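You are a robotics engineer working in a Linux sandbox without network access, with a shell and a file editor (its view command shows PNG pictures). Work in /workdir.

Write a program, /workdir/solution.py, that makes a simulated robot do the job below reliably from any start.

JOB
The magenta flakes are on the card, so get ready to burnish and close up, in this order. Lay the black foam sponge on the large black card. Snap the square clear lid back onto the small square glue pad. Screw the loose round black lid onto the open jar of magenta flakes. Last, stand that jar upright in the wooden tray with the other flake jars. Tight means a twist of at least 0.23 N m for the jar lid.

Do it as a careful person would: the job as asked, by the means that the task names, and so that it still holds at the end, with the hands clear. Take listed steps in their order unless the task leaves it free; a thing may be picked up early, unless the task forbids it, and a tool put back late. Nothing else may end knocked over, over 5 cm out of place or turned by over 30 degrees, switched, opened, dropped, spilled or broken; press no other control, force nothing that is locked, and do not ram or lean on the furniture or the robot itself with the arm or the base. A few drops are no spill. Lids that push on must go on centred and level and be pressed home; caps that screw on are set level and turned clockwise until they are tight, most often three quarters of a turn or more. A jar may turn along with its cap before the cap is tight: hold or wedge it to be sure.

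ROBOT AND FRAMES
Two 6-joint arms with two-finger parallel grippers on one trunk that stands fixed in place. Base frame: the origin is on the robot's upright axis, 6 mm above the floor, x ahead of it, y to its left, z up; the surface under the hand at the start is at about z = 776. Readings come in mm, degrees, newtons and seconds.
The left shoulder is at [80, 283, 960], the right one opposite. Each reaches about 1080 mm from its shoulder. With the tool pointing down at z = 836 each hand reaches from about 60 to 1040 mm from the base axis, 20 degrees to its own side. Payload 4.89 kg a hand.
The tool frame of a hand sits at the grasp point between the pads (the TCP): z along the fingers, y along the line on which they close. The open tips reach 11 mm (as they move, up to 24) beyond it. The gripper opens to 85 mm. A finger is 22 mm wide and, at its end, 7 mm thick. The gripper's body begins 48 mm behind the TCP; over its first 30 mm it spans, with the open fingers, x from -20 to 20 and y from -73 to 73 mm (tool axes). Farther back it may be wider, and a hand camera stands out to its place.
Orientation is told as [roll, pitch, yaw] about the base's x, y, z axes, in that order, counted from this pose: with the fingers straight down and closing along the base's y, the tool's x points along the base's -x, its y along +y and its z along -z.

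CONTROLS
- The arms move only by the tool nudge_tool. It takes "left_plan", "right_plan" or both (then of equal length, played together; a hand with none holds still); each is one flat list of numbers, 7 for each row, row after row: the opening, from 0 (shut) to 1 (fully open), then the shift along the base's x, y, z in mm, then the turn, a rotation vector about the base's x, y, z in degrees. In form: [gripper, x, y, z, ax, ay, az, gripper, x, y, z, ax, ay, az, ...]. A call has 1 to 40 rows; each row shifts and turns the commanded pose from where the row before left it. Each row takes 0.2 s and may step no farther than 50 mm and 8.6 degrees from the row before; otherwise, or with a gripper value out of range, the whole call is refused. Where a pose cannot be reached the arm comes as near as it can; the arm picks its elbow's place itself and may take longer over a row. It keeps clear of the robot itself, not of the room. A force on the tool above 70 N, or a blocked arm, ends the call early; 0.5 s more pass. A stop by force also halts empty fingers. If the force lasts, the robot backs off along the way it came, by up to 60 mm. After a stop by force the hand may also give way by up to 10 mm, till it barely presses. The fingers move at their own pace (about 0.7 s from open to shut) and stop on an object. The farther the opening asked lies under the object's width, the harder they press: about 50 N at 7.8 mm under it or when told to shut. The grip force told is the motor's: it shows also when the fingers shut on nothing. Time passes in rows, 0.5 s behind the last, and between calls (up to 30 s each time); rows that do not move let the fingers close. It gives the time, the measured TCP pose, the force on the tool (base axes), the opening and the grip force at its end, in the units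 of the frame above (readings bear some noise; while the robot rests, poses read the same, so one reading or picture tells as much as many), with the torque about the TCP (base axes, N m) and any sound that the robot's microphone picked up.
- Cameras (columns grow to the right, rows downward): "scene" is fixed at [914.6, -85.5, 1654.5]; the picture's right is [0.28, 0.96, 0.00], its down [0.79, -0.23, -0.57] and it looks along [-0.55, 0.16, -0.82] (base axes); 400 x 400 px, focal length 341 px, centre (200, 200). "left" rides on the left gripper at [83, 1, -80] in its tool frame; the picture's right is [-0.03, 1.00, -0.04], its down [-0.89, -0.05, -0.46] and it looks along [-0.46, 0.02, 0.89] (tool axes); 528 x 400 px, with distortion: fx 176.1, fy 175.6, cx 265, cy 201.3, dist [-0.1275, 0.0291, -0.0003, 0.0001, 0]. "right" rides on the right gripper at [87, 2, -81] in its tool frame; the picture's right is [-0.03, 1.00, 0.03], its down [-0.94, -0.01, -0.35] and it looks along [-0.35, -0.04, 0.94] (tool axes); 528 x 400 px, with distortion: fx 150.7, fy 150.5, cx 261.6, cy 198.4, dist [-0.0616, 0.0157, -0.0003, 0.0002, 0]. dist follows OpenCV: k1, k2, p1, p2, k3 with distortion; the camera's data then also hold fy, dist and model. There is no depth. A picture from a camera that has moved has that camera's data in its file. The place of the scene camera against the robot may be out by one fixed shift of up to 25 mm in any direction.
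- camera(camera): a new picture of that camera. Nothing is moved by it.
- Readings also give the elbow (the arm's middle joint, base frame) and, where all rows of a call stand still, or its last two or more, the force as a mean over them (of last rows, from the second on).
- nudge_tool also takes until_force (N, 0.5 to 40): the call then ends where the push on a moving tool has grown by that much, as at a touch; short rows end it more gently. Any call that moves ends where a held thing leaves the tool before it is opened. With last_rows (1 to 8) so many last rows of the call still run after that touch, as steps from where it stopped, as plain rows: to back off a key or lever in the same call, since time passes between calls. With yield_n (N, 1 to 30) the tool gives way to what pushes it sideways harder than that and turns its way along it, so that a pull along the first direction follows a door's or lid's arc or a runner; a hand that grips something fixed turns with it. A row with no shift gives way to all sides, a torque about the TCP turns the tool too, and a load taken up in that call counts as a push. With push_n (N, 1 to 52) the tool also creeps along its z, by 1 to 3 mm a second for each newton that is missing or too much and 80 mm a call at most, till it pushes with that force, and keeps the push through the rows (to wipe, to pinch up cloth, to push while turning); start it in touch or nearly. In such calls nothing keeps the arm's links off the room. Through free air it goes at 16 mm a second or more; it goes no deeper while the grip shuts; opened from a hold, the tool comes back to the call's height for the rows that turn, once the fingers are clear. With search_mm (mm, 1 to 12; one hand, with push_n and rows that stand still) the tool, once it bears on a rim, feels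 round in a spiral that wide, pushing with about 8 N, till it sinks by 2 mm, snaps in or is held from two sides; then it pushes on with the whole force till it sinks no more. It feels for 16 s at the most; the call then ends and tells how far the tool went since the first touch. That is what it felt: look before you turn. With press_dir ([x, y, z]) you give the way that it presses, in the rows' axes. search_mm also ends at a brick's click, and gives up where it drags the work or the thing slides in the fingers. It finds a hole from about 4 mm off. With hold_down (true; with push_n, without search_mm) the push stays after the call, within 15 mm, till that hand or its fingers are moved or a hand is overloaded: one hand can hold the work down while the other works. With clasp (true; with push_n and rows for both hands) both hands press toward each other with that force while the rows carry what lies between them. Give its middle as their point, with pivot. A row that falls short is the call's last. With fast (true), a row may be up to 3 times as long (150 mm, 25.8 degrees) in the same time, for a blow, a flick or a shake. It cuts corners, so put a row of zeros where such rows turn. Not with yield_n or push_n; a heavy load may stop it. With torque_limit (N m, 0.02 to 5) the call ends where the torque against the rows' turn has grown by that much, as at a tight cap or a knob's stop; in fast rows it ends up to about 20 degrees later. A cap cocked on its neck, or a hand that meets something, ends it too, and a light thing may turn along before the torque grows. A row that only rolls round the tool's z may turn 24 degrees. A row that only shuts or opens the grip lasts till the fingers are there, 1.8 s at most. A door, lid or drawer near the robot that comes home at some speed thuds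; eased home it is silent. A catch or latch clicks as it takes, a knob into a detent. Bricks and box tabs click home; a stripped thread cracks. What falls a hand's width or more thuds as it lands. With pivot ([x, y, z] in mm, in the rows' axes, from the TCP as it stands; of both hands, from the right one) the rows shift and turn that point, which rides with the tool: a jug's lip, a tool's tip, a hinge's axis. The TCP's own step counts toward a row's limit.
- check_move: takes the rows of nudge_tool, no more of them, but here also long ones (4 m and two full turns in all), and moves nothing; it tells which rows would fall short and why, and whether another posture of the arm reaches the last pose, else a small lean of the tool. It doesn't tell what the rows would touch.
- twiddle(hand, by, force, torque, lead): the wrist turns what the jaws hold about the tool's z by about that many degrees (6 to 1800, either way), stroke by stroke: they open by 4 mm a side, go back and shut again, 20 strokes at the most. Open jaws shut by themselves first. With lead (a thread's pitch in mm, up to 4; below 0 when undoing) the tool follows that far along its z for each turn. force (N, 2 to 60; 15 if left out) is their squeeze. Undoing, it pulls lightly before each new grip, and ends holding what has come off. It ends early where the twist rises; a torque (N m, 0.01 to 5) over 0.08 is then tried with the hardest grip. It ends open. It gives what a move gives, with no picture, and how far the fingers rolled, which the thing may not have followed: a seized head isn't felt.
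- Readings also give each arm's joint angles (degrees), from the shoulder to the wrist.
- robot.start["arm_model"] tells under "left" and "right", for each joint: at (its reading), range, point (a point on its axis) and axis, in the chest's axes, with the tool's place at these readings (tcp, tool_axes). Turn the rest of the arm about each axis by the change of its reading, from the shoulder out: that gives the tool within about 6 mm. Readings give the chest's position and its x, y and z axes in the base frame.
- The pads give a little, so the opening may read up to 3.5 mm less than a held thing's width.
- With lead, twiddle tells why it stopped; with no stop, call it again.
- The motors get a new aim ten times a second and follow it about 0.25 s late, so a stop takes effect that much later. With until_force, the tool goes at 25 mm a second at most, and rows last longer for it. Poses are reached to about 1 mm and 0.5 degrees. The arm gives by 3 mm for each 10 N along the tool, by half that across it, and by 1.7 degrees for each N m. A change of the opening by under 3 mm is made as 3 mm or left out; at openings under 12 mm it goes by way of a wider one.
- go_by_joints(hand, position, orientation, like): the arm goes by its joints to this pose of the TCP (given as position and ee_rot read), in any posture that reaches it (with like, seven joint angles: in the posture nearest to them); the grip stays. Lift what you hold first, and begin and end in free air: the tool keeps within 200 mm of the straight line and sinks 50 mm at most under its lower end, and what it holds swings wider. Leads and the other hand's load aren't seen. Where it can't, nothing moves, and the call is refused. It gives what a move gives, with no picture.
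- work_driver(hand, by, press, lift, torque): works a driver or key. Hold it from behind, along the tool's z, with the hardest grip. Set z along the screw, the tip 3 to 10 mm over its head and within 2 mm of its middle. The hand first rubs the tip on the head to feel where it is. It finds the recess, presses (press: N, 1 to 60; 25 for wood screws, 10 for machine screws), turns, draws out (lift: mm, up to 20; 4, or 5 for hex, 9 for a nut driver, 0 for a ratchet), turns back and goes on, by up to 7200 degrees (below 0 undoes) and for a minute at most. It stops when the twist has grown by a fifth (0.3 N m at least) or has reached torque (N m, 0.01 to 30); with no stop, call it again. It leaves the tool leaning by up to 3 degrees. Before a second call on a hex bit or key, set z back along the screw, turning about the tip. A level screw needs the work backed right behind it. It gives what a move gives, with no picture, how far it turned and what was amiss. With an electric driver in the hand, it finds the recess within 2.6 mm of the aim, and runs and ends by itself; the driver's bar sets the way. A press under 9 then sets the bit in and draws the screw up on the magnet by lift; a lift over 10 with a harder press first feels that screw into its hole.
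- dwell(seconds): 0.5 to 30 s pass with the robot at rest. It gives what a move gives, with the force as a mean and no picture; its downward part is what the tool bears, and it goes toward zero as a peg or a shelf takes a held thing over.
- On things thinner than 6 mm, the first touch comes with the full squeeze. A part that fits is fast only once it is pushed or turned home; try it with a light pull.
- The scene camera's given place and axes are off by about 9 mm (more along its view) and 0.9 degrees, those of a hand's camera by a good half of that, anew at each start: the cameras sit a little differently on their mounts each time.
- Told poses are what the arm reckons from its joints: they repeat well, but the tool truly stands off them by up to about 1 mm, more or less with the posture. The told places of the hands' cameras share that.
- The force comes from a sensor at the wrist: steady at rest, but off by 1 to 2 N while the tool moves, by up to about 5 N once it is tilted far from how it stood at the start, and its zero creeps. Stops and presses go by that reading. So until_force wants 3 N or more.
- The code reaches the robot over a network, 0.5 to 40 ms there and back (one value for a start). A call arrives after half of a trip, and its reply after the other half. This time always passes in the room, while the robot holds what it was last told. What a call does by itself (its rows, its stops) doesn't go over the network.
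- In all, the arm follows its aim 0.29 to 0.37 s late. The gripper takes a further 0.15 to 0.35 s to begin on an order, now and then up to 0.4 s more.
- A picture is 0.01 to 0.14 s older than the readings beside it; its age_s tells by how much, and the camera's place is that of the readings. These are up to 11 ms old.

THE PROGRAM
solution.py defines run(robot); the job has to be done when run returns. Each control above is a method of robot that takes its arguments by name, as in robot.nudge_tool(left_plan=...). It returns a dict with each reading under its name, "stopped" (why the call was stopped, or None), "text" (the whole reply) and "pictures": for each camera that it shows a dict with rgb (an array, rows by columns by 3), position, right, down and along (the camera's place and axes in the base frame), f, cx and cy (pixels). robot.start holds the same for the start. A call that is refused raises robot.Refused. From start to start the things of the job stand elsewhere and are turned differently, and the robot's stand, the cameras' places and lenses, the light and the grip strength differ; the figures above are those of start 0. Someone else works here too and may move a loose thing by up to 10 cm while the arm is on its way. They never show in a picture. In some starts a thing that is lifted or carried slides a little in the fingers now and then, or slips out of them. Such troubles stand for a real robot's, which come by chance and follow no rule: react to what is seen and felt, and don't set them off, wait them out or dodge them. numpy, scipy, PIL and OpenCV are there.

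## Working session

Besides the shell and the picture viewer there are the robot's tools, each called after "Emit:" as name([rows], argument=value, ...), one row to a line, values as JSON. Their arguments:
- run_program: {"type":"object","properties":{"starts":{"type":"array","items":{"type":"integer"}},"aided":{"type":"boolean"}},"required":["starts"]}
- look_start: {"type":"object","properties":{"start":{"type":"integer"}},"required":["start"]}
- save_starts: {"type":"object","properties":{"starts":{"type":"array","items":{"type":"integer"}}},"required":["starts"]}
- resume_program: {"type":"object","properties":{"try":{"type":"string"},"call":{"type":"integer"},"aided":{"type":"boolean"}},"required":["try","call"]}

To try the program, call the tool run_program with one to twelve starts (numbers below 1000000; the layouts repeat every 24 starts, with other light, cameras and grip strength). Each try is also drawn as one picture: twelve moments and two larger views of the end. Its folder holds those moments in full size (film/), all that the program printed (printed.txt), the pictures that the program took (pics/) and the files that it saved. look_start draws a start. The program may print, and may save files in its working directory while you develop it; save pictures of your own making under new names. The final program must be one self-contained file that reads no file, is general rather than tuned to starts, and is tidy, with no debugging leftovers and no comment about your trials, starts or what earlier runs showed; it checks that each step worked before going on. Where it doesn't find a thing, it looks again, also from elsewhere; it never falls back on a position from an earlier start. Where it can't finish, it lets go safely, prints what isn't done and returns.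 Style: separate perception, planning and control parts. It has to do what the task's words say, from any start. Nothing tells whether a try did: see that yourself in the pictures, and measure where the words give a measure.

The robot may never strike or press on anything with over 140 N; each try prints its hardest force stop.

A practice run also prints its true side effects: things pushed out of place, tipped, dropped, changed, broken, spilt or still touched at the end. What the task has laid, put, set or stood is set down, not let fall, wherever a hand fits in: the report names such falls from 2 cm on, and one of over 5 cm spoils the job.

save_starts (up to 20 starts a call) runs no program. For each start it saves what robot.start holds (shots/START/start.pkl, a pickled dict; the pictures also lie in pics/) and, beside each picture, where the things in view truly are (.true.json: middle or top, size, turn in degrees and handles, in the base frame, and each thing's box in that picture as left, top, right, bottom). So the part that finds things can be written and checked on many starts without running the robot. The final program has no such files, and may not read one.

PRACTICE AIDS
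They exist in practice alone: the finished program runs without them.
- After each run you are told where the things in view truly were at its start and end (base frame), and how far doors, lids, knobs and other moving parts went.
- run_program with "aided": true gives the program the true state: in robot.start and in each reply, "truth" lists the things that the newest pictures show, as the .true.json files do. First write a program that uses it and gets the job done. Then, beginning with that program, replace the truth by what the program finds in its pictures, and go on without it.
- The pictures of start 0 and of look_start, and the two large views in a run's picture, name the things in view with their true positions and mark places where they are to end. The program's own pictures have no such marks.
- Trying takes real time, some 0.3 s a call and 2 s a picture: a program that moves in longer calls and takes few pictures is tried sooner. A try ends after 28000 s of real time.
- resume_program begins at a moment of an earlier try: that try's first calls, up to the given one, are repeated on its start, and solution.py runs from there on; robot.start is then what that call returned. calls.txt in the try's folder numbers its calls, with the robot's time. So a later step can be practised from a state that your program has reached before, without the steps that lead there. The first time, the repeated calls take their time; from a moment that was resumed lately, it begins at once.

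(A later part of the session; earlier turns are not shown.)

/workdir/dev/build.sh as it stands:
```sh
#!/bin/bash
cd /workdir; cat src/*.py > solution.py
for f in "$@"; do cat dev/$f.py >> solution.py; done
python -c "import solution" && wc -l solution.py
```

Emit:
run_program(starts=[72,79,81,82,65,88], aided=true)

```text
start 72: the program ran to its end; ended at 535 s after 293 calls; force stops 0; side effects: none; picture: runs/034_start72/film.png
truly, at the start (base frame, mm): burnishing sponge middle [742.0, 281.0, 789.0]; large black card middle [610.0, -14.0, 776.0], its own corners [[487.0, 117.0, 776.0], [517.0, -167.0, 776.0], [732.0, -145.0, 777.0], [702.0, 140.0, 776.0]], 100% lying open; mini stamp pad middle [311.0, -191.0, 781.0], turned 52.0 degrees; magenta flake jar middle [365.0, 173.0, 787.0], turned 146.0 degrees; wooden jar tray top [311.0, 327.0, 777.0], turned -176.0 degrees; glue pen middle [579.0, -268.0, 782.0], turned -93.0 degrees; pen cap middle [627.0, -272.0, 782.0], turned -93.0 degrees; heart stamp middle [630.0, 373.0, 798.0], turned -110.0 degrees; star stamp middle [720.0, 476.0, 798.0], turned -137.0 degrees; ring stamp middle [544.0, 421.0, 798.0], turned -71.0 degrees; small non-stick sheet middle [789.0, -290.0, 776.0], its own corners [[825.0, -201.0, 776.0], [694.0, -274.0, 776.0], [753.0, -379.0, 776.0], [884.0, -306.0, 776.0]], 100% lying open; pad lid middle [374.0, -281.0, 780.0], turned -123.0 degrees; blister tray middle [734.0, 278.0, 784.0], turned -77.0 degrees; paper sheet middle [629.0, 17.0, 776.0], its own corners [[505.0, 143.0, 776.0], [539.0, -134.0, 776.0], [753.0, -109.0, 776.0], [720.0, 169.0, 776.0]], 100% lying open; jar lid middle [619.0, 544.0, 797.0], turned -48.0 degrees; paper sheet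 middle [638.0, 17.0, 776.0], its own corners [[514.0, 143.0, 776.0], [548.0, -135.0, 776.0], [762.0, -109.0, 779.0], [729.0, 168.0, 776.0]], 100% lying open
truly, at the end (base frame, mm): burnishing sponge middle [611.0, -16.0, 789.0]; large black card middle [610.0, -14.0, 776.0], its own corners [[487.0, 117.0, 776.0], [517.0, -167.0, 776.0], [732.0, -145.0, 777.0], [702.0, 140.0, 776.0]], 100% lying open; mini stamp pad middle [312.0, -186.0, 781.0], turned 54.0 degrees; wooden jar tray top [311.0, 327.0, 777.0], turned -176.0 degrees; small dish middle [561.0, 617.0, 788.0], turned -140.0 degrees; card blank middle [591.0, -571.0, 774.0], its own corners [[514.0, -524.0, 774.0], [521.0, -629.0, 774.0], [669.0, -618.0, 774.0], [661.0, -513.0, 774.0]], 100% lying open; ring stamp middle [544.0, 421.0, 798.0], turned -71.0 degrees; card blank middle [599.0, -701.0, 774.0], its own corners [[528.0, -645.0, 774.0], [523.0, -750.0, 774.0], [670.0, -757.0, 774.0], [675.0, -652.0, 774.0]], 100% lying open; jar lid middle [361.0, 357.0, 801.0], turned -143.0 degrees; soft mop brush middle [497.0, 402.0, 781.0], turned -6.0 degrees; dial middle [662.0, 709.0, 821.0], turned to 0.0 degrees (shut 0.0, open 355.0); kitchen timer middle [662.0, 709.0, 791.0], turned -108.0 degrees; jar lid middle [271.0, 338.0, 801.0], turned -66.0 degrees; jar lid middle [364.0, 304.0, 801.0], turned 142.0 degrees; wooden jar tray middle [311.0, 327.0, 782.0], turned -176.0 degrees; jar lid middle [312.0, 300.0, 801.0], turned 167.0 degrees
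truly, parts that move: box dust tab turns from 95 (shut) to 0 (open) degrees: 0 at the start, 0 to 0 on the way, 0 at the end; window box lid turns from 0 (shut) to 170 (open) degrees: -0 at the start, -0 to -0 on the way, -0 at the end; box flap turns from 0 (shut) to 150 (open) degrees: 88 at the start, 88 to 88 on the way, 88 at the end; kitchen scale tare button slides from 0 (shut) to 2 (open) mm: -0 at the start, -0 to -0 on the way, -0 at the end; dial turns from 0 (shut) to 355 (open) degrees: 0 at the start, 0 to 0 on the way, 0 at the end; heat tool switch slides from 0 (shut) to 14 (open) mm: 0 at the start, 0 to 0 on the way, 0 at the end
435 The jar's lid is turned to 0.41 N m.
535 The job is done.

start 79: the program ran to its end; ended at 518 s after 297 calls; force stops 0; side effects: none; picture: runs/034_start79/film.png
truly, at the start (base frame, mm): burnishing sponge middle [755.0, 283.0, 799.0]; large black card middle [633.0, -16.0, 786.0], its own corners [[507.0, 110.0, 786.0], [546.0, -173.0, 786.0], [760.0, -143.0, 787.0], [721.0, 140.0, 787.0]], 100% lying open; mini stamp pad middle [461.0, -354.0, 791.0], turned -133.0 degrees; wooden jar tray top [335.0, 224.0, 788.0], turned 158.0 degrees; pen cap middle [660.0, -274.0, 792.0], turned -91.0 degrees; glue pen middle [612.0, -271.0, 792.0], turned -91.0 degrees; ring stamp middle [613.0, 375.0, 808.0], turned -33.0 degrees; star stamp middle [698.0, 367.0, 808.0], turned -57.0 degrees; soft mop brush middle [509.0, 395.0, 791.0], turned -166.0 degrees; small non-stick sheet middle [822.0, -286.0, 786.0], its own corners [[855.0, -196.0, 786.0], [727.0, -274.0, 786.0], [789.0, -376.0, 786.0], [918.0, -298.0, 786.0]], 100% lying open; blister tray middle [748.0, 280.0, 795.0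], turned -75.0 degrees; jar lid middle [394.0, 230.0, 811.0], turned -169.0 degrees; heart stamp middle [683.0, 449.0, 808.0], turned -122.0 degrees; green flake jar middle [394.0, 230.0, 801.0], turned -169.0 degrees; pad lid middle [396.0, -294.0, 790.0], turned -63.0 degrees; jar lid middle [374.0, 180.0, 811.0], turned 116.0 degrees
truly, at the end (base frame, mm): burnishing sponge middle [636.0, -17.0, 799.0]; large black card middle [633.0, -16.0, 786.0], its own corners [[507.0, 110.0, 786.0], [546.0, -173.0, 786.0], [760.0, -143.0, 787.0], [721.0, 140.0, 787.0]], 100% lying open; mini stamp pad middle [460.0, -353.0, 791.0], turned -133.0 degrees; wooden jar tray top [335.0, 224.0, 788.0], turned 158.0 degrees; small dish middle [564.0, 630.0, 798.0], turned -69.0 degrees; jar lid middle [604.0, 540.0, 807.0], turned -100.0 degrees; card blank middle [635.0, -574.0, 784.0], its own corners [[556.0, -530.0, 784.0], [567.0, -634.0, 784.0], [714.0, -618.0, 784.0], [703.0, -514.0, 784.0]], 100% lying open; pad lid middle [460.0, -353.0, 796.0], turned -133.0 degrees; soft mop brush middle [509.0, 395.0, 791.0], turned -166.0 degrees; card blank middle [647.0, -704.0, 784.0], its own corners [[574.0, -650.0, 784.0], [572.0, -755.0, 784.0], [720.0, -757.0, 784.0], [722.0, -652.0, 784.0]], 100% lying open; dial middle [676.0, 719.0, 831.0], turned to 0.0 degrees (shut 0.0, open 355.0); kitchen timer middle [676.0, 719.0, 801.0], turned -76.0 degrees; ring stamp middle [613.0, 375.0, 808.0], turned -33.0 degrees; kitchen scale middle [595.0, 837.0, 793.0], turned -67.0 degrees; heart stamp middle [683.0, 449.0, 808.0], turned -122.0 degrees; jar lid middle [303.0, 250.0, 811.0], turned -96.0 degrees
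truly, parts that move: window box lid turns from 0 (shut) to 170 (open) degrees: -0 at the start, -0 to -0 on the way, -0 at the end; box dust tab turns from 95 (shut) to 0 (open) degrees: 0 at the start, 0 to 0 on the way, 0 at the end; box flap turns from 0 (shut) to 150 (open) degrees: 88 at the start, 88 to 88 on the way, 88 at the end; kitchen scale tare button slides from 0 (shut) to 2 (open) mm: -0 at the start, -0 to -0 on the way, -0 at the end; dial turns from 0 (shut) to 355 (open) degrees: 0 at the start, 0 to 0 on the way, 0 at the end; heat tool switch slides from 0 (shut) to 14 (open) mm: 0 at the start, 0 to 0 on the way, 0 at the end
420 The jar's lid is turned to 0.38 N m.
518 The job is done.

start 81: the program ran to its end; ended at 532 s after 295 calls; force stops 0; side effects: none; picture: runs/034_start81/film.png
truly, at the start (base frame, mm): burnishing sponge middle [733.0, 256.0, 797.0]; large black card middle [591.0, -34.0, 784.0], its own corners [[473.0, 101.0, 784.0], [493.0, -184.0, 784.0], [708.0, -170.0, 785.0], [689.0, 116.0, 784.0]], 100% lying open; mini stamp pad middle [434.0, -92.0, 789.0], turned 32.0 degrees; magenta flake jar middle [263.0, -8.0, 795.0], turned -142.0 degrees; wooden jar tray top [281.0, 134.0, 785.0], turned 11.0 degrees; ring stamp middle [573.0, 307.0, 806.0], turned -33.0 degrees; pen cap middle [599.0, -293.0, 790.0], turned -95.0 degrees; soft mop brush middle [493.0, 385.0, 790.0], turned -8.0 degrees; glue pen middle [551.0, -287.0, 790.0], turned -95.0 degrees; small non-stick sheet middle [760.0, -317.0, 784.0], its own corners [[799.0, -229.0, 784.0], [666.0, -298.0, 784.0], [721.0, -404.0, 784.0], [854.0, -336.0, 784.0]], 100% lying open; heart stamp middle [568.0, 416.0, 806.0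], turned -127.0 degrees; blister tray middle [726.0, 253.0, 792.0], turned -79.0 degrees; jar lid middle [276.0, 160.0, 809.0], turned -6.0 degrees; embossing heat tool middle [795.0, -543.0, 809.0], turned 169.0 degrees; silver flake jar middle [276.0, 160.0, 799.0], turned -6.0 degrees; heat tool switch middle [855.0, -555.0, 840.0], slid to 0.0 (shut 0.0, open 14.0)
truly, at the end (base frame, mm): burnishing sponge middle [588.0, -36.0, 797.0]; large black card middle [591.0, -34.0, 784.0], its own corners [[473.0, 101.0, 784.0], [493.0, -184.0, 784.0], [708.0, -170.0, 785.0], [689.0, 116.0, 784.0]], 100% lying open; mini stamp pad middle [433.0, -92.0, 789.0], turned 31.0 degrees; wooden jar tray top [281.0, 134.0, 785.0], turned 11.0 degrees; card blank middle [553.0, -591.0, 782.0], its own corners [[477.0, -541.0, 782.0], [481.0, -646.0, 782.0], [629.0, -640.0, 782.0], [625.0, -536.0, 782.0]], 100% lying open; card blank middle [556.0, -721.0, 782.0], its own corners [[487.0, -662.0, 782.0], [478.0, -767.0, 782.0], [625.0, -779.0, 782.0], [634.0, -675.0, 782.0]], 100% lying open; heart stamp middle [568.0, 416.0, 806.0], turned -127.0 degrees; soft mop brush middle [493.0, 385.0, 790.0], turned -8.0 degrees; card blank middle [559.0, -856.0, 782.0], its own corners [[484.0, -805.0, 782.0], [486.0, -910.0, 782.0], [634.0, -907.0, 782.0], [632.0, -802.0, 782.0]], 100% lying open; ring stamp middle [573.0, 307.0, 806.0], turned -33.0 degrees; glue pen middle [551.0, -287.0, 790.0], turned -95.0 degrees; pen cap middle [599.0, -293.0, 790.0], turned -95.0 degrees; embosser lever middle [795.0, -711.0, 841.0], turned to -14.0 degrees (shut -14.0, open 1.0); embossing heat tool middle [795.0, -543.0, 809.0], turned 169.0 degrees
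truly, parts that move: heat tool switch slides from 0 (shut) to 14 (open) mm: 0 at the start, 0 to 0 on the way, 0 at the end; window box lid turns from 0 (shut) to 170 (open) degrees: -0 at the start, -0 to -0 on the way, -0 at the end; box dust tab turns from 95 (shut) to 0 (open) degrees: -0 at the start, -0 to -0 on the way, -0 at the end; box flap turns from 0 (shut) to 150 (open) degrees: 88 at the start, 88 to 88 on the way, 88 at the end; kitchen scale tare button slides from 0 (shut) to 2 (open) mm: -0 at the start, -0 to -0 on the way, -0 at the end; dial turns from 0 (shut) to 355 (open) degrees: 0 at the start, 0 to 0 on the way, 0 at the end; embosser lever turns from -14 (shut) to 1 (open) degrees: -14 at the start, -14 to -14 on the way, -14 at the end
436 The jar's lid is turned to 0.39 N m.
532 The job is done.

start 82: the program ran to its end; ended at 566 s after 310 calls; force stops 0; side effects: none; picture: runs/034_start82/film.png
truly, at the start (base frame, mm): burnishing sponge middle [789.0, 223.0, 791.0]; large black card middle [644.0, -66.0, 779.0], its own corners [[528.0, 71.0, 778.0], [544.0, -215.0, 778.0], [760.0, -202.0, 779.0], [743.0, 83.0, 779.0]], 100% lying open; mini stamp pad middle [401.0, -366.0, 783.0], turned 54.0 degrees; magenta flake jar middle [481.0, -122.0, 789.0], turned 103.0 degrees; wooden jar tray top [436.0, 270.0, 780.0], turned 68.0 degrees; glue pen middle [601.0, -318.0, 784.0], turned -96.0 degrees; pad lid middle [400.0, -306.0, 782.0], turned -118.0 degrees; pen cap middle [649.0, -325.0, 784.0], turned -96.0 degrees; jar lid middle [442.0, 211.0, 803.0], turned 101.0 degrees; green flake jar middle [442.0, 211.0, 793.0], turned 101.0 degrees; jar lid middle [398.0, -72.0, 781.0], turned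 -91.0 degrees; jar lid middle [392.0, 231.0, 803.0], turned 26.0 degrees; jar lid middle [411.0, 280.0, 803.0], turned 51.0 degrees; ring stamp middle [640.0, 292.0, 800.0], turned -74.0 degrees; wooden jar tray middle [436.0, 270.0, 785.0], turned 68.0 degrees; soft mop brush middle [551.0, 354.0, 784.0], turned -8.0 degrees
truly, at the end (base frame, mm): burnishing sponge middle [640.0, -64.0, 791.0]; large black card middle [644.0, -66.0, 779.0], its own corners [[528.0, 71.0, 778.0], [544.0, -215.0, 778.0], [760.0, -202.0, 779.0], [743.0, 83.0, 779.0]], 100% lying open; mini stamp pad middle [322.0, -363.0, 783.0], turned 54.0 degrees; wooden jar tray top [436.0, 270.0, 780.0], turned 68.0 degrees; card blank middle [600.0, -622.0, 776.0], its own corners [[524.0, -571.0, 776.0], [527.0, -676.0, 776.0], [675.0, -672.0, 776.0], [672.0, -567.0, 776.0]], 100% lying open; small dish middle [621.0, 568.0, 790.0], turned -126.0 degrees; pad lid middle [322.0, -363.0, 788.0], turned -126.0 degrees; card blank middle [602.0, -752.0, 776.0], its own corners [[533.0, -693.0, 776.0], [523.0, -797.0, 776.0], [670.0, -811.0, 776.0], [680.0, -707.0, 776.0]], 100% lying open; jar lid middle [666.0, 475.0, 799.0], turned -104.0 degrees; jar lid middle [461.0, 301.0, 803.0], turned -98.0 degrees; empty jar middle [666.0, 475.0, 789.0], turned -104.0 degrees; jar lid middle [411.0, 280.0, 803.0], turned 51.0 degrees; soft mop brush middle [551.0, 354.0, 784.0], turned -8.0 degrees; wooden jar tray middle [436.0, 270.0, 785.0], turned 68.0 degrees; glue pen middle [601.0, -318.0, 784.0], turned -96.0 degrees; card blank middle [603.0, -887.0, 776.0], its own corners [[529.0, -835.0, 776.0], [530.0, -940.0, 776.0], [678.0, -939.0, 776.0], [677.0, -834.0, 776.0]], 100% lying open
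truly, parts that move: box dust tab turns from 95 (shut) to 0 (open) degrees: 0 at the start, 0 to 0 on the way, 0 at the end; window box lid turns from 0 (shut) to 170 (open) degrees: -0 at the start, -0 to -0 on the way, -0 at the end; box flap turns from 0 (shut) to 150 (open) degrees: 88 at the start, 88 to 88 on the way, 88 at the end; kitchen scale tare button slides from 0 (shut) to 2 (open) mm: -0 at the start, -0 to -0 on the way, -0 at the end; dial turns from 0 (shut) to 355 (open) degrees: 0 at the start, 0 to 0 on the way, 0 at the end; heat tool switch slides from 0 (shut) to 14 (open) mm: 0 at the start, 0 to 0 on the way, 0 at the end
460 The jar's lid is turned to 0.40 N m.
566 The job is done.

start 65: the program ran to its end; ended at 551 s after 296 calls; force stops 1, the hardest at 74 N; side effects: none; picture: runs/034_start65/film.png
truly, at the start (base frame, mm): burnishing sponge middle [825.0, 190.0, 789.0]; large black card middle [658.0, -86.0, 776.0], its own corners [[553.0, 59.0, 776.0], [547.0, -227.0, 775.0], [763.0, -231.0, 776.0], [769.0, 55.0, 776.0]], 100% lying open; mini stamp pad middle [318.0, -196.0, 780.0], turned -173.0 degrees; magenta flake jar middle [359.0, 171.0, 786.0], turned -60.0 degrees; wooden jar tray top [473.0, 371.0, 777.0], turned 36.0 degrees; jar lid middle [447.0, 319.0, 800.0], turned 69.0 degrees; soft mop brush middle [599.0, 340.0, 781.0], turned -175.0 degrees; green flake jar middle [447.0, 319.0, 790.0], turned 69.0 degrees; jar lid middle [457.0, 393.0, 800.0], turned 19.0 degrees; pen cap middle [643.0, -345.0, 781.0], turned -101.0 degrees; jar lid middle [415.0, 363.0, 800.0], turned -6.0 degrees; glue pen middle [596.0, -335.0, 781.0], turned -101.0 degrees; ring stamp middle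 [666.0, 344.0, 797.0], turned -35.0 degrees; wooden jar tray middle [473.0, 371.0, 782.0], turned 36.0 degrees; silver flake jar middle [457.0, 393.0, 790.0], turned 19.0 degrees; paper sheet middle [690.0, -59.0, 775.0], its own corners [[583.0, 81.0, 775.0], [581.0, -199.0, 775.0], [797.0, -199.0, 778.0], [798.0, 80.0, 775.0]], 100% lying open
truly, at the end (base frame, mm): burnishing sponge middle [660.0, -88.0, 789.0]; large black card middle [658.0, -86.0, 776.0], its own corners [[553.0, 59.0, 776.0], [547.0, -227.0, 775.0], [763.0, -231.0, 776.0], [769.0, 55.0, 776.0]], 100% lying open; mini stamp pad middle [317.0, -192.0, 780.0], turned -173.0 degrees; wooden jar tray top [473.0, 371.0, 777.0], turned 36.0 degrees; card blank middle [571.0, -637.0, 773.0], its own corners [[499.0, -581.0, 773.0], [494.0, -686.0, 773.0], [642.0, -693.0, 773.0], [647.0, -588.0, 773.0]], 100% lying open; jar lid middle [457.0, 393.0, 800.0], turned 19.0 degrees; jar lid middle [415.0, 363.0, 800.0], turned -6.0 degrees; jar lid middle [513.0, 384.0, 800.0], turned -77.0 degrees; card blank middle [562.0, -767.0, 773.0], its own corners [[498.0, -702.0, 773.0], [480.0, -806.0, 773.0], [626.0, -831.0, 773.0], [644.0, -728.0, 773.0]], 100% lying open; wooden jar tray middle [473.0, 371.0, 782.0], turned 36.0 degrees; jar lid middle [447.0, 319.0, 800.0], turned 69.0 degrees; small dish middle [693.0, 555.0, 787.0], turned -41.0 degrees; glue pen middle [596.0, -335.0, 781.0], turned -101.0 degrees; card blank middle [554.0, -902.0, 773.0], its own corners [[483.0, -844.0, 773.0], [476.0, -949.0, 773.0], [624.0, -959.0, 773.0], [631.0, -854.0, 773.0]], 100% lying open; soft mop brush middle [599.0, 340.0, 781.0], turned -175.0 degrees; pen cap middle [643.0, -345.0, 781.0], turned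 -101.0 degrees
truly, parts that move: box dust tab turns from 95 (shut) to 0 (open) degrees: 0 at the start, 0 to 0 on the way, 0 at the end; window box lid turns from 0 (shut) to 170 (open) degrees: -0 at the start, -0 to -0 on the way, -0 at the end; box flap turns from 0 (shut) to 150 (open) degrees: 88 at the start, 88 to 88 on the way, 88 at the end; kitchen scale tare button slides from 0 (shut) to 2 (open) mm: -0 at the start, -0 to -0 on the way, -0 at the end
453 The jar's lid is turned to 0.38 N m.
551 The job is done.

start 88: the program ran to its end; ended at 524 s after 301 calls; force stops 0; side effects: none; picture: runs/034_start88/film.png
truly, at the start (base frame, mm): burnishing sponge middle [751.0, 314.0, 796.0]; large black card middle [613.0, 22.0, 783.0], its own corners [[493.0, 155.0, 783.0], [517.0, -130.0, 783.0], [732.0, -112.0, 783.0], [709.0, 173.0, 783.0]], 100% lying open; mini stamp pad middle [271.0, -169.0, 788.0], turned -154.0 degrees; magenta flake jar middle [451.0, 4.0, 794.0], turned -122.0 degrees; wooden jar tray top [303.0, 224.0, 784.0], turned -94.0 degrees; ring stamp middle [588.0, 407.0, 805.0], turned -43.0 degrees; soft mop brush middle [511.0, 440.0, 789.0], turned -169.0 degrees; glue pen middle [577.0, -232.0, 789.0], turned -95.0 degrees; jar lid middle [333.0, 274.0, 808.0], turned -136.0 degrees; blister tray middle [744.0, 311.0, 791.0], turned -78.0 degrees; jar lid middle [330.0, 222.0, 808.0], turned -111.0 degrees; pen cap middle [625.0, -237.0, 789.0], turned -95.0 degrees; paper sheet middle [633.0, 52.0, 782.0], its own corners [[512.0, 181.0, 782.0], [540.0, -97.0, 782.0], [754.0, -76.0, 782.0], [727.0, 202.0, 782.0]], 100% lying open; heart stamp middle [599.0, 464.0, 805.0], turned -140.0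 degrees; gold flake jar middle [333.0, 274.0, 798.0], turned -136.0 degrees; paper sheet middle [642.0, 52.0, 783.0], its own corners [[521.0, 180.0, 783.0], [549.0, -98.0, 783.0], [763.0, -77.0, 786.0], [736.0, 201.0, 783.0]], 100% lying open
truly, at the end (base frame, mm): burnishing sponge middle [612.0, 18.0, 796.0]; large black card middle [613.0, 22.0, 783.0], its own corners [[494.0, 155.0, 783.0], [517.0, -130.0, 783.0], [732.0, -112.0, 783.0], [709.0, 173.0, 783.0]], 100% lying open; mini stamp pad middle [271.0, -170.0, 788.0], turned -154.0 degrees; wooden jar tray top [303.0, 224.0, 784.0], turned -94.0 degrees; small dish middle [583.0, 666.0, 795.0], turned -95.0 degrees; card blank middle [583.0, -535.0, 781.0], its own corners [[506.0, -487.0, 781.0], [512.0, -592.0, 781.0], [660.0, -584.0, 781.0], [654.0, -479.0, 781.0]], 100% lying open; card blank middle [588.0, -665.0, 781.0], its own corners [[518.0, -608.0, 781.0], [511.0, -712.0, 781.0], [658.0, -723.0, 781.0], [666.0, -618.0, 781.0]], 100% lying open; jar lid middle [619.0, 569.0, 804.0], turned -103.0 degrees; soft mop brush middle [511.0, 440.0, 789.0], turned -169.0 degrees; heart stamp middle [599.0, 464.0, 805.0], turned -140.0 degrees; ring stamp middle [588.0, 407.0, 805.0], turned -43.0 degrees; card blank middle [593.0, -800.0, 781.0], its own corners [[517.0, -750.0, 781.0], [521.0, -855.0, 781.0], [669.0, -850.0, 781.0], [665.0, -745.0, 781.0]], 100% lying open; jar lid middle [333.0, 274.0, 808.0], turned -136.0 degrees; kitchen timer middle [702.0, 730.0, 798.0], turned -54.0 degrees; jar lid middle [280.0, 278.0, 808.0], turned -61.0 degrees; star stamp middle [740.0, 511.0, 805.0], turned -27.0 degrees
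truly, parts that move: window box lid turns from 0 (shut) to 170 (open) degrees: -0 at the start, -0 to -0 on the way, -0 at the end; box dust tab turns from 95 (shut) to 0 (open) degrees: 0 at the start, 0 to 0 on the way, 0 at the end; box flap turns from 0 (shut) to 150 (open) degrees: 88 at the start, 88 to 88 on the way, 88 at the end; kitchen scale tare button slides from 0 (shut) to 2 (open) mm: -0 at the start, -0 to -0 on the way, -0 at the end; dial turns from 0 (shut) to 355 (open) degrees: 0 at the start, 0 to 0 on the way, 0 at the end; heat tool switch slides from 0 (shut) to 14 (open) mm: 0 at the start, 0 to 0 on the way, 0 at the end
432 The jar's lid is turned to 0.39 N m.
524 The job is done.
```

```bash
cd /workdir; for d in runs/034_*; do echo == $d; grep -h " press \|38.70\|lower_load\|search_mm\|stopped in row . (\|locate  .*pad\|Trouble" $d/debug.txt | sed 's/P(\[/[/; s/-> None//' | cut -c1-170; done
```

```text
== runs/034_start65
 202.5 locate  glue pad -> [<glue pad [ 318.8 -196. ] y7.5 s0.995 q0.94>,V2] TRUE [318.0, -196.0, 780.0] y-173.0 t0 [773.0, 788.0]
 236.4   play right 17 {'until_force': 4.0} stopped in row 9 ( | [ 319.4 -196.   808.4] 7.3 [-0.3 -0.2]) F[-0.2  0.9  0.3] tw0.01 w34.8 sq30.8  TRUE [319.0, -196.0, 788.0
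 236.4 lower_load  right -> 9.08 
 253.7   play right 0 {'push_n': 10, 'search_mm': 5}  | [ 317.5 -192.1  806.3] 7.7 [-0.5 -0.2]) F[-4.1  0.2 11.8] tw0.01 w34.8 sq30.3  TRUE [317.0, -192.0, 786.0] y-172.0
 255.1 press right 1  | [ 317.3 -192.5  807.6] 7.8 [-0.5 -0.1]) F[-0.6  1.  -0.4] tw0.02 w34.8 sq31.2 
 268.2 locate  covered glue pad -> [<covered glue pad [ 316.9 -192.4] y6.8 s0.986 q0.92>,V2] TRUE [317.0, -192.0, 780.0] y-174.0 t0 [773.0, 788.0]
 281.4 touch  right [ 316.9 -192.4  792.7] 6.8 [0. 0.]) 38.70 -> 18.88 
 283.6 press right 38  | [ 317.8 -191.8  815.8] 6.4 [ 0.3 -0.1]) F[-4.8 -1.  31.8] tw-0.04 w0.0 sq43.6 
 285.2   play right 4 {} stopped in row 6 (right hand): the force on the tool passed its limit at 74 N (the readings are from after the stop); the commanded pose is now t
 285.2 press right 52  | [ 318.1 -191.6  815.3] 6.5 [ 0.3 -0.2]) F[-0.9  0.   4.1] tw-0.01 w0.0 sq43.1 snap
 286.4 press right 1  | [ 318.1 -191.6  815.4] 6.5 [ 0.3 -0.2]) F[-0.9  0.1  0.4] tw-0.02 w0.0 sq44.0 
 341.3 lower_load  left -> 19.70 
 390.6 press left 25  | [359.5 169.8 817.6] 90.7 [0. 0.]) F[-4.4  2.8 22.6] tw0.00 w42.0 sq53.1 
 396.0 press left 1  | [359.8 170.2 816.5] -129.4 [-0.  -0.2]) F[ 1.9 -0.7  5. ] tw-0.00 w42.0 sq53.5 
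 397.2 press left 1  | [358.9 169.8 816.7] -129.4 [-0.1 -0.1]) F[ 0.4  0.5 -0.3] tw-0.01 w42.0 sq53.5 
 410.7 press left 25  | [358.8 170.5 816.4] 90.4 [ 0.1 -0.1]) F[-3.7  2.2 19.8] tw0.01 w42.0 sq53.3 
 415.9 press left 1  | [359.  170.3 815.9] -59.6 [-0.  -0.1]) F[ 1.8 -1.   5.7] tw0.04 w42.0 sq53.4 
 417.1 press left 1  | [358.7 170.7 816. ] -59.7 [0.2 0. ]) F[-0.3  0.4  0.7] tw0.00 w42.0 sq53.4 
 472.2 lower_load  left -> -0.56 
 531.0 lower_load  left -> 3.74 
== runs/034_start72
 194.3 locate  glue pad -> [<glue pad [ 310.4 -191.3] y-37.7 s0.989 q0.94>,V2] TRUE [311.0, -191.0, 781.0] y52.0 t0 [773.0, 788.0]
 232.5   play right 17 {'until_force': 4.0} stopped in row 9 ( | [ 311.3 -191.8  808.1] 52.2 [-0.2 -0.1]) F[ 0.4 -0.1  0.2] tw0.01 w34.8 sq32.0  TRUE [312.0, -191.0, 789.
 232.5 lower_load  right -> 8.27 
 243.6   play right 0 {'push_n': 10, 'search_mm': 5} stopped in row 2 ( | [ 311.2 -187.5  805. ] 52.2 [-0.2 -0.1]) F[-0.1  0.2  0.3] tw0.01 w34.8 sq32.2 snap TRUE [312.0,
 257.1 locate  covered glue pad -> [<covered glue pad [ 311.2 -187. ] y-36.4 s0.984 q0.90>,V2] TRUE [312.0, -187.0, 781.0] y54.0 t0 [773.0, 788.0]
 269.8 touch  right [ 311.2 -187.   793.1] 53.6 [0. 0.]) 38.70 -> 17.42 
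 272.2 press right 38  | [ 312.2 -186.1  814.7] 53.9 [-0.   0.1]) F[-4.4 -1.9 32.2] tw0.02 w0.0 sq45.2 
 274.3 press right 1  | [ 312.3 -185.7  815.2] 53.9 [-0.4 -0.1]) F[-0.1  0.8  5. ] tw-0.00 w0.0 sq45.0 
 275.5 press right 1  | [ 312.1 -185.8  815.2] 53.9 [-0.4 -0.1]) F[0.4 0.5 2.1] tw0.01 w0.0 sq45.3 
 330.4 lower_load  left -> 20.55 
 378.4 press left 25  | [366.5 172.5 818.1] 90.8 [ 0.1 -0.1]) F[-5.4  2.1 22.8] tw-0.02 w42.0 sq54.7 
 383.7 press left 1  | [366.2 172.6 816.8] -128.8 [-0.1 -0.1]) F[-0.9  0.5  4. ] tw0.03 w42.0 sq54.2 
 397.1 press left 25  | [366.2 172.2 816.8] 90.9 [-0.1 -0.1]) F[-4.9  2.1 23.1] tw-0.00 w41.5 sq52.9 
 455.5 lower_load  left -> -0.07 
 515.2 lower_load  left -> 4.25 
== runs/034_start79
 190.9 locate  glue pad -> [<glue pad [ 461.  -353.6] y-42.5 s0.994 q0.88>,V2] TRUE [461.0, -354.0, 791.0] y-133.0 t0 [784.0, 799.0]
 229.6 lower_load  right -> 6.41 
 241.8 locate  covered glue pad -> [<covered glue pad [ 460.5 -353.9] y-42.4 s0.992 q0.93>,V2] TRUE [461.0, -354.0, 791.0] y-133.0 t0 [784.0, 799.0]
 254.9 touch  right [ 460.5 -353.9  803.3] -42.4 [0. 0.]) 38.70 -> 17.39 
 257.1 press right 38  | [ 461.1 -354.6  825.1] -42.5 [-0.4 -0.2]) F[-2.8 -1.8 30.4] tw0.04 w0.0 sq59.1 
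 259.1 press right 1  | [ 461.5 -354.4  825.5] -42.5 [-0.4 -0.1]) F[ 1.4 -1.5  6.3] tw0.03 w0.0 sq58.5 
 260.3 press right 1  | [ 460.6 -354.   825.4] -42.5 [-0.3  0.1]) F[ 0.1 -0.6  3.5] tw0.01 w0.0 sq58.6 
 312.6 lower_load  left -> 20.32 
 357.5 press left 25  | [263.3 111.4 828.1] 74.6 [-0.4  0.1]) F[-2.8  1.2 23.3] tw0.01 w41.9 sq66.7 
 362.7 press left 1  | [263.6 111.7 826.9] -145.1 [-0.4 -0.1]) F[-0.6 -0.6  4.7] tw-0.00 w41.9 sq66.4 
 363.9 press left 1  | [262.6 112.2 826.8] -145.1 [-0.5  0. ]) F[-0.6 -0.5  1. ] tw-0.01 w41.9 sq66.1 
 375.3 press left 25  | [263.7 111.6 826.7] 74.4 [ 0.2 -0.2]) F[-2.7  1.5 24.1] tw-0.00 w41.9 sq67.3 
 380.1 press left 1  | [263.2 111.2 826.3] -75.5 [ 0.3 -0.3]) F[-0.5 -0.6  4.9] tw0.00 w41.9 sq66.9 
 381.3 press left 1  | [262.6 112.  826.5] -75.5 [ 0.4 -0.3]) F[-0.8 -0.6  1.2] tw0.02 w41.9 sq66.5 
 442.4 lower_load  left -> -0.20 
 497.4 lower_load  left -> 3.82 
== runs/034_start81
 202.1 locate  glue pad -> [<glue pad [434.1 -92.6] y31.9 s0.995 q0.92>,V2] TRUE [434.0, -92.0, 789.0] y32.0 t0 [781.0, 796.0]
 241.1 lower_load  right -> 7.15 
 255.0 locate  covered glue pad -> [<covered glue pad [433.4 -92.5] y31.4 s0.996 q0.81>,V2] TRUE [434.0, -92.0, 789.0] y32.0 t0 [781.0, 796.0]
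 265.3 touch  right [433.4 -92.5 801. ] 31.4 [0. 0.]) 38.70 -> 19.02 
 267.6 press right 38  | [433.8 -91.7 822.9] 31.1 [-0.  -0.1]) F[-2.   0.  23.5] tw-0.00 w0.0 sq35.6 snap
 269.5 press right 1  | [433.7 -91.8 823.2] 31.1 [-0.1 -0.2]) F[ 1.4  0.3 11.2] tw0.01 w0.0 sq35.8 
 271.0 press right 1  | [433.3 -92.2 823.6] 31.1 [-0.2 -0. ]) F[ 0.1 -0.3  1.7] tw0.02 w0.0 sq35.4 
 326.5 lower_load  left -> 20.09 
 374.1 press left 25  | [262.4  -7.9 825.7] 61.9 [-0.3  0.1]) F[-3.7  3.7 21.4] tw0.01 w42.1 sq45.4 
 379.7 press left 1  | [263.3  -8.  824.9] -158.1 [-0.5  0.1]) F[ 1.  -0.9  4.7] tw0.00 w42.1 sq45.7 
 381.0 press left 1  | [262.8  -8.1 824.7] -158.2 [-0.4  0.1]) F[1.4 0.2 2.9] tw-0.02 w42.1 sq45.2 
 394.0 press left 25  | [262.7  -7.8 824.8] 61.6 [-0.   0.1]) F[-2.8  3.6 19.1] tw0.00 w41.7 sq46.0 
 458.2 lower_load  left -> -0.29 
 510.1 lower_load  left -> 4.02 
== runs/034_start82
 225.0 locate  glue pad -> [<glue pad [ 321.5 -362.8] y-36.1 s0.989 q0.91>,V2] TRUE [322.0, -363.0, 783.0] y54.0 t0 [776.0, 791.0]
 258.7 lower_load  right -> 7.11 
 271.9 locate  covered glue pad -> [<covered glue pad [ 321.5 -362.8] y-36.0 s0.985 q0.88>,V2] TRUE [322.0, -363.0, 783.0] y54.0 t0 [776.0, 791.0]
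 285.7 touch  right [ 321.5 -362.8  795.3] -36.0 [0. 0.]) 38.70 -> 18.72 
 288.0 press right 38  | [ 323.9 -362.7  818. ] -35.7 [-0.3 -0.3]) F[-6.6  1.8 44.5] tw-0.01 w0.0 sq68.6 
 289.5 press right 52  | [ 324.  -362.9  817.2] -35.7 [ 0.  -0.3]) F[ 1.9  0.1 29.5] tw0.01 w0.0 sq68.5 snap
 291.6 press right 1  | [ 323.7 -362.8  817.6] -35.7 [ 0.1 -0.2]) F[ 2.2  0.2 12.2] tw-0.00 w0.0 sq68.0 
 293.1 press right 1  | [ 322.3 -362.8  817.7] -35.7 [0.2 0.1]) F[ 1.1 -0.5  3.2] tw-0.00 w0.0 sq68.9 
 349.9   play left 22 {'until_force': 4.0} stopped in row 9 ( | [ 481.3 -121.3  819.7] -36.1 [-0.1  0.1]) F[ 0.2 -0.1  0.3] tw0.02 w41.6 sq76.7  TRUE [481.0, -122.0, 801.
 349.9 lower_load  left -> 19.84 
 395.5 press left 25  | [ 481.7 -121.6  822.2] 69.1 [-0.2 -0.2]) F[-3.   3.4 17.2] tw0.00 w41.9 sq76.8 
 400.9 press left 1  | [ 482.3 -122.4  821.2] -150.7 [-0.4  0. ]) F[ 0.5 -1.1  7.9] tw0.01 w41.9 sq76.8 
 402.4 press left 1  | [ 481.8 -121.8  821.2] -150.7 [-0.4 -0. ]) F[ 0.8 -1.   3.8] tw0.02 w41.9 sq76.5 
 417.5 press left 25  | [ 482.1 -121.5  820.7] 69.3 [-0.1  0. ]) F[-3.2  3.3 17. ] tw0.01 w41.9 sq77.3 
 422.5 press left 1  | [ 482.1 -122.7  820.1] -80.7 [-0.3 -0. ]) F[ 0.5 -1.4  7.7] tw0.03 w41.9 sq77.2 
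 424.0 press left 1  | [ 482.2 -122.5  820.2] -80.7 [-0.3  0.1]) F[-1.1 -1.4  3.9] tw0.04 w41.9 sq77.0 
 482.6 lower_load  left -> 1.91 
 545.4 lower_load  left -> 3.81 
== runs/034_start88
 197.5 locate  glue pad -> [<glue pad [ 270.  -169.5] y26.1 s0.994 q0.89>,V2] TRUE [271.0, -169.0, 788.0] y-154.0 t0 [780.0, 795.0]
 234.7 lower_load  right -> 7.04 
 247.7 locate  covered glue pad -> [<covered glue pad [ 269.5 -170.1] y26.1 s0.991 q0.95>,V2] TRUE [271.0, -170.0, 788.0] y-154.0 t0 [780.0, 795.0]
 260.3 touch  right [ 269.5 -170.1  799.5] 26.1 [0. 0.]) 38.70 -> 18.07 
 262.5 press right 38  | [ 270.3 -169.2  821.6] 26.0 [ 0.4 -0.3]) F[-3.  -2.1 36.2] tw0.01 w0.0 sq66.2 
 264.7 press right 1  | [ 269.4 -169.4  822.4] 26.0 [ 0.4 -0. ]) F[0.7 0.3 3.9] tw0.02 w0.0 sq65.8 
 317.1   play left 22 {'until_force': 4.0} stopped in row 6 ( | [452.1   4.1 831. ] -29.4 [-0.4 -0. ]) F[-0.6  0.  -0.4] tw0.01 w41.9 sq73.7  TRUE [453.0, 3.0, 813.0] y-8
 317.1 lower_load  left -> 26.86 
 323.6   play left 0 {'push_n': 10, 'search_mm': 5} stopped in row 2 ( | [450.    5.8 824. ] -29.3 [ 0.2 -0. ]) F[-1.1 -0.5  0.3] tw0.00 w41.9 sq73.5  TRUE [450.0, 5.0, 8
 369.2 press left 25  | [450.8   6.4 825.6] 76.8 [ 0.1 -0.1]) F[-4.5  2.7 19.1] tw0.01 w41.9 sq75.1 
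 374.4 press left 1  | [450.6   5.4 824.6] -143.2 [-0.2 -0. ]) F[-0.6 -1.1  7.1] tw0.03 w41.9 sq74.4 
 375.6 press left 1  | [450.    6.4 824.3] -143.2 [-0.1 -0.1]) F[-0.4  0.2  2.7] tw0.01 w41.9 sq74.6 
 388.2 press left 25  | [451.    6.  824.4] 76.9 [-0.1 -0.3]) F[-4.   2.5 16.8] tw0.01 w41.9 sq74.6 
 393.1 press left 1  | [451.2   5.5 824. ] -73.2 [-0.  -0.2]) F[-0.4  0.1  7.1] tw0.01 w41.9 sq74.3 
 394.2 press left 1  | [450.9   6.5 823.9] -73.2 [ 0.1 -0.3]) F[ 0.  -0.4  3. ] tw0.01 w41.9 sq73.6 
 451.4 lower_load  left -> 1.71 
 506.3 lower_load  left -> 3.72 
```

```bash
cd /workdir && dev/build.sh && cp -r src dev/src_v6 && grep -c "DEV HOOK\|pickle\|truth" solution.py; md5sum solution.py
```

```text
1483 solution.py
0
39c830d26f9a45064fb8c66d48f943c5  solution.py
```

Emit:
run_program(starts=[200,201,202,203,204,205,206,207,208,209,210,211])

```text
start 200: the program ran to its end; ended at 622 s after 346 calls; force stops 0; side effects: none; picture: runs/035_start200/film.png
truly, at the start (base frame, mm): burnishing sponge middle [969.0, 105.0, 795.0]; large black card middle [807.0, -175.0, 782.0], its own corners [[699.0, -31.0, 782.0], [699.0, -317.0, 781.0], [915.0, -318.0, 782.0], [915.0, -32.0, 782.0]], 100% lying open; mini stamp pad middle [501.0, -287.0, 786.0], turned -86.0 degrees; magenta flake jar middle [590.0, 202.0, 792.0], turned -156.0 degrees; wooden jar tray top [593.0, 364.0, 783.0], turned -27.0 degrees; jar lid middle [535.0, 363.0, 806.0], turned 6.0 degrees; soft mop brush middle [741.0, 250.0, 787.0], turned -174.0 degrees; jar lid middle [605.0, 388.0, 806.0], turned -44.0 degrees; wooden jar tray middle [593.0, 364.0, 788.0], turned -27.0 degrees; silver flake jar middle [605.0, 388.0, 796.0], turned -44.0 degrees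; jar lid middle [559.0, 411.0, 806.0], turned -69.0 degrees; jar lid middle [562.0, -166.0, 784.0], turned -95.0 degrees; pad lid middle [531.0, -410.0, 785.0], turned -55.0 degrees; ring stamp middle [828.0, 213.0, 803.0], turned -64.0 degrees; glue pen middle [750.0, -424.0, 787.0], turned -99.0 degrees; pen cap middle [798.0, -433.0, 787.0], turned -99.0 degrees
truly, at the end (base frame, mm): burnishing sponge middle [802.0, -173.0, 795.0]; large black card middle [807.0, -175.0, 782.0], its own corners [[699.0, -31.0, 782.0], [699.0, -317.0, 781.0], [915.0, -318.0, 782.0], [915.0, -32.0, 782.0]], 100% lying open; mini stamp pad middle [501.0, -287.0, 786.0], turned -86.0 degrees; wooden jar tray top [593.0, 364.0, 783.0], turned -27.0 degrees; jar lid middle [559.0, 411.0, 806.0], turned -69.0 degrees; jar lid middle [535.0, 363.0, 806.0], turned 6.0 degrees; jar lid middle [605.0, 388.0, 806.0], turned -44.0 degrees; wooden jar tray middle [593.0, 364.0, 788.0], turned -27.0 degrees; pad lid middle [501.0, -287.0, 791.0], turned 4.0 degrees; jar lid middle [623.0, 335.0, 806.0], turned -76.0 degrees; card blank middle [731.0, -727.0, 779.0], its own corners [[658.0, -672.0, 779.0], [655.0, -777.0, 779.0], [803.0, -782.0, 779.0], [806.0, -677.0, 779.0]], 100% lying open; glue pen middle [750.0, -424.0, 787.0], turned -99.0 degrees
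truly, parts that move: box dust tab turns from 95 (shut) to 0 (open) degrees: 0 at the start, 0 to 0 on the way, 0 at the end; dial turns from 0 (shut) to 355 (open) degrees: 0 at the start, 0 to 0 on the way, 0 at the end; window box lid turns from 0 (shut) to 170 (open) degrees: -0 at the start, -0 to -0 on the way, -0 at the end; box flap turns from 0 (shut) to 150 (open) degrees: 88 at the start, 88 to 88 on the way, 88 at the end
Done: look over the bench.
Done: lay the sponge on the card.
Trouble while trying to snap the clear lid onto the glue pad: the clear lid has slipped out of the fingers.
Done: snap the clear lid onto the glue pad.
The jar's lid is turned to 0.40 N m.
Done: screw the black lid onto the jar.
Done: stand the jar in the tray.
The job is done.

start 201: the program ran to its end; ended at 533 s after 302 calls; force stops 0; side effects: none; picture: runs/035_start201/film.png
truly, at the start (base frame, mm): burnishing sponge middle [733.0, 256.0, 797.0]; large black card middle [591.0, -34.0, 784.0], its own corners [[473.0, 101.0, 784.0], [493.0, -184.0, 784.0], [708.0, -170.0, 785.0], [689.0, 116.0, 784.0]], 100% lying open; mini stamp pad middle [434.0, -92.0, 789.0], turned 32.0 degrees; wooden jar tray top [281.0, 134.0, 785.0], turned 11.0 degrees; small non-stick sheet middle [760.0, -317.0, 784.0], its own corners [[799.0, -229.0, 784.0], [666.0, -298.0, 784.0], [721.0, -404.0, 784.0], [854.0, -336.0, 784.0]], 100% lying open; pen cap middle [599.0, -293.0, 790.0], turned -95.0 degrees; blister tray middle [726.0, 253.0, 792.0], turned -79.0 degrees; ring stamp middle [573.0, 307.0, 806.0], turned -33.0 degrees; glue pen middle [551.0, -287.0, 790.0], turned -95.0 degrees; non-stick sheet middle [865.0, -288.0, 784.0], its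 own corners [[805.0, -140.0, 791.0], [734.0, -380.0, 784.0], [926.0, -436.0, 784.0], [996.0, -196.0, 784.0]], 100% lying open; box dust tab middle [840.0, 294.0, 798.0], turned to 0.0 degrees (shut 95.0, open 0.0); heart stamp middle [568.0, 416.0, 806.0], turned -127.0 degrees; embossing heat tool middle [795.0, -543.0, 809.0], turned 169.0 degrees; star stamp middle [702.0, 456.0, 806.0], turned -101.0 degrees; adhesive sheet pack middle [910.0, 205.0, 818.0], turned -88.0 degrees; soft mop brush middle [493.0, 385.0, 790.0], turned -8.0 degrees
truly, at the end (base frame, mm): burnishing sponge middle [593.0, -34.0, 797.0]; large black card middle [591.0, -34.0, 784.0], its own corners [[473.0, 101.0, 784.0], [493.0, -184.0, 784.0], [708.0, -170.0, 785.0], [689.0, 116.0, 784.0]], 100% lying open; mini stamp pad middle [435.0, -92.0, 789.0], turned 32.0 degrees; wooden jar tray top [281.0, 134.0, 785.0], turned 11.0 degrees; card blank middle [553.0, -591.0, 782.0], its own corners [[477.0, -541.0, 782.0], [481.0, -646.0, 782.0], [629.0, -640.0, 782.0], [625.0, -536.0, 782.0]], 100% lying open; card blank middle [556.0, -721.0, 782.0], its own corners [[487.0, -662.0, 782.0], [478.0, -767.0, 782.0], [625.0, -779.0, 782.0], [634.0, -675.0, 782.0]], 100% lying open; heart stamp middle [568.0, 416.0, 806.0], turned -127.0 degrees; soft mop brush middle [493.0, 385.0, 790.0], turned -8.0 degrees; card blank middle [559.0, -856.0, 782.0], its own corners [[484.0, -805.0, 782.0], [486.0, -910.0, 782.0], [634.0, -907.0, 782.0], [632.0, -802.0, 782.0]], 100% lying open; star stamp middle [702.0, 456.0, 806.0], turned -101.0 degrees; ring stamp middle [573.0, 307.0, 806.0], turned -33.0 degrees; glue pen middle [551.0, -287.0, 790.0], turned -95.0 degrees; pen cap middle [599.0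, -293.0, 790.0], turned -95.0 degrees; embosser lever middle [795.0, -711.0, 841.0], turned to -14.0 degrees (shut -14.0, open 1.0); embossing heat tool middle [795.0, -543.0, 809.0], turned 169.0 degrees
truly, parts that move: box dust tab turns from 95 (shut) to 0 (open) degrees: 0 at the start, 0 to 0 on the way, 0 at the end; box flap turns from 0 (shut) to 150 (open) degrees: 88 at the start, 88 to 88 on the way, 88 at the end; window box lid turns from 0 (shut) to 170 (open) degrees: -0 at the start, -0 to -0 on the way, -0 at the end; dial turns from 0 (shut) to 355 (open) degrees: 0 at the start, 0 to 0 on the way, 0 at the end; kitchen scale tare button slides from 0 (shut) to 2 (open) mm: -0 at the start, -0 to -0 on the way, -0 at the end; heat tool switch slides from 0 (shut) to 14 (open) mm: 0 at the start, 0 to 0 on the way, 0 at the end; embosser lever turns from -14 (shut) to 1 (open) degrees: -14 at the start, -14 to -14 on the way, -14 at the end
Done: look over the bench.
Done: lay the sponge on the card.
Done: snap the clear lid onto the glue pad.
The jar's lid is turned to 0.39 N m.
Done: screw the black lid onto the jar.
Done: stand the jar in the tray.
The job is done.

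start 202: the program ran to its end; ended at 547 s after 300 calls; force stops 0; side effects: none; picture: runs/035_start202/film.png
truly, at the start (base frame, mm): burnishing sponge middle [789.0, 223.0, 791.0]; large black card middle [644.0, -66.0, 779.0], its own corners [[528.0, 71.0, 778.0], [544.0, -215.0, 778.0], [760.0, -202.0, 779.0], [743.0, 83.0, 779.0]], 100% lying open; mini stamp pad middle [401.0, -366.0, 783.0], turned 54.0 degrees; magenta flake jar middle [481.0, -122.0, 789.0], turned 103.0 degrees; wooden jar tray top [436.0, 270.0, 780.0], turned 68.0 degrees; ring stamp middle [640.0, 292.0, 800.0], turned -74.0 degrees; glue pen middle [601.0, -318.0, 784.0], turned -96.0 degrees; heart stamp middle [698.0, 357.0, 800.0], turned -121.0 degrees; pen cap middle [649.0, -325.0, 784.0], turned -96.0 degrees; star stamp middle [732.0, 403.0, 800.0], turned -72.0 degrees; soft mop brush middle [551.0, 354.0, 784.0], turned -8.0 degrees; jar lid middle [666.0, 475.0, 799.0], turned -104.0 degrees; pad lid middle [400.0, -306.0, 782.0], turned -118.0 degrees; empty jar middle [666.0, 475.0, 789.0], turned -104.0 degrees; blister tray middle [782.0, 220.0, 787.0], turned -79.0 degrees; paper sheet middle [665.0, -36.0, 778.0], its own corners [[547.0, 95.0, 778.0], [567.0, -183.0, 778.0], [783.0, -167.0, 778.0], [762.0, 111.0, 778.0]], 100% lying open
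truly, at the end (base frame, mm): burnishing sponge middle [641.0, -65.0, 791.0]; large black card middle [644.0, -66.0, 779.0], its own corners [[528.0, 71.0, 778.0], [544.0, -215.0, 778.0], [760.0, -202.0, 779.0], [743.0, 83.0, 779.0]], 100% lying open; mini stamp pad middle [401.0, -365.0, 783.0], turned 54.0 degrees; wooden jar tray top [436.0, 270.0, 780.0], turned 68.0 degrees; card blank middle [600.0, -622.0, 776.0], its own corners [[524.0, -571.0, 776.0], [527.0, -676.0, 776.0], [675.0, -672.0, 776.0], [672.0, -567.0, 776.0]], 100% lying open; pad lid middle [401.0, -365.0, 788.0], turned -126.0 degrees; card blank middle [602.0, -752.0, 776.0], its own corners [[533.0, -693.0, 776.0], [523.0, -797.0, 776.0], [670.0, -811.0, 776.0], [680.0, -707.0, 776.0]], 100% lying open; jar lid middle [666.0, 475.0, 799.0], turned -104.0 degrees; jar lid middle [462.0, 302.0, 803.0], turned -106.0 degrees; jar lid middle [411.0, 280.0, 803.0], turned 51.0 degrees; soft mop brush middle [551.0, 354.0, 784.0], turned -8.0 degrees; wooden jar tray middle [436.0, 270.0, 785.0], turned 68.0 degrees; glue pen middle [601.0, -318.0, 784.0], turned -96.0 degrees; card blank middle [603.0, -887.0, 776.0], its own corners [[529.0, -835.0, 776.0], [530.0, -940.0, 776.0], [678.0, -939.0, 776.0], [677.0, -834.0, 776.0]], 100% lying open; jar lid middle [392.0, 231.0, 803.0], turned 26.0 degrees; pen cap middle [649.0, -325.0, 784.0], turned -96.0 degrees
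truly, parts that move: box dust tab turns from 95 (shut) to 0 (open) degrees: 0 at the start, 0 to 0 on the way, 0 at the end; window box lid turns from 0 (shut) to 170 (open) degrees: -0 at the start, -0 to -0 on the way, -0 at the end; box flap turns from 0 (shut) to 150 (open) degrees: 88 at the start, 88 to 88 on the way, 88 at the end; kitchen scale tare button slides from 0 (shut) to 2 (open) mm: -0 at the start, -0 to -0 on the way, -0 at the end; dial turns from 0 (shut) to 355 (open) degrees: 0 at the start, 0 to 0 on the way, 0 at the end; heat tool switch slides from 0 (shut) to 14 (open) mm: 0 at the start, 0 to 0 on the way, 0 at the end; embosser lever turns from -14 (shut) to 1 (open) degrees: -14 at the start, -14 to -14 on the way, -14 at the end
Done: look over the bench.
Done: lay the sponge on the card.
Done: snap the clear lid onto the glue pad.
The jar's lid is turned to 0.39 N m.
Done: screw the black lid onto the jar.
Done: stand the jar in the tray.
The job is done.

start 203: the program ran to its end; ended at 570 s after 311 calls; force stops 0; side effects: none; picture: runs/035_start203/film.png
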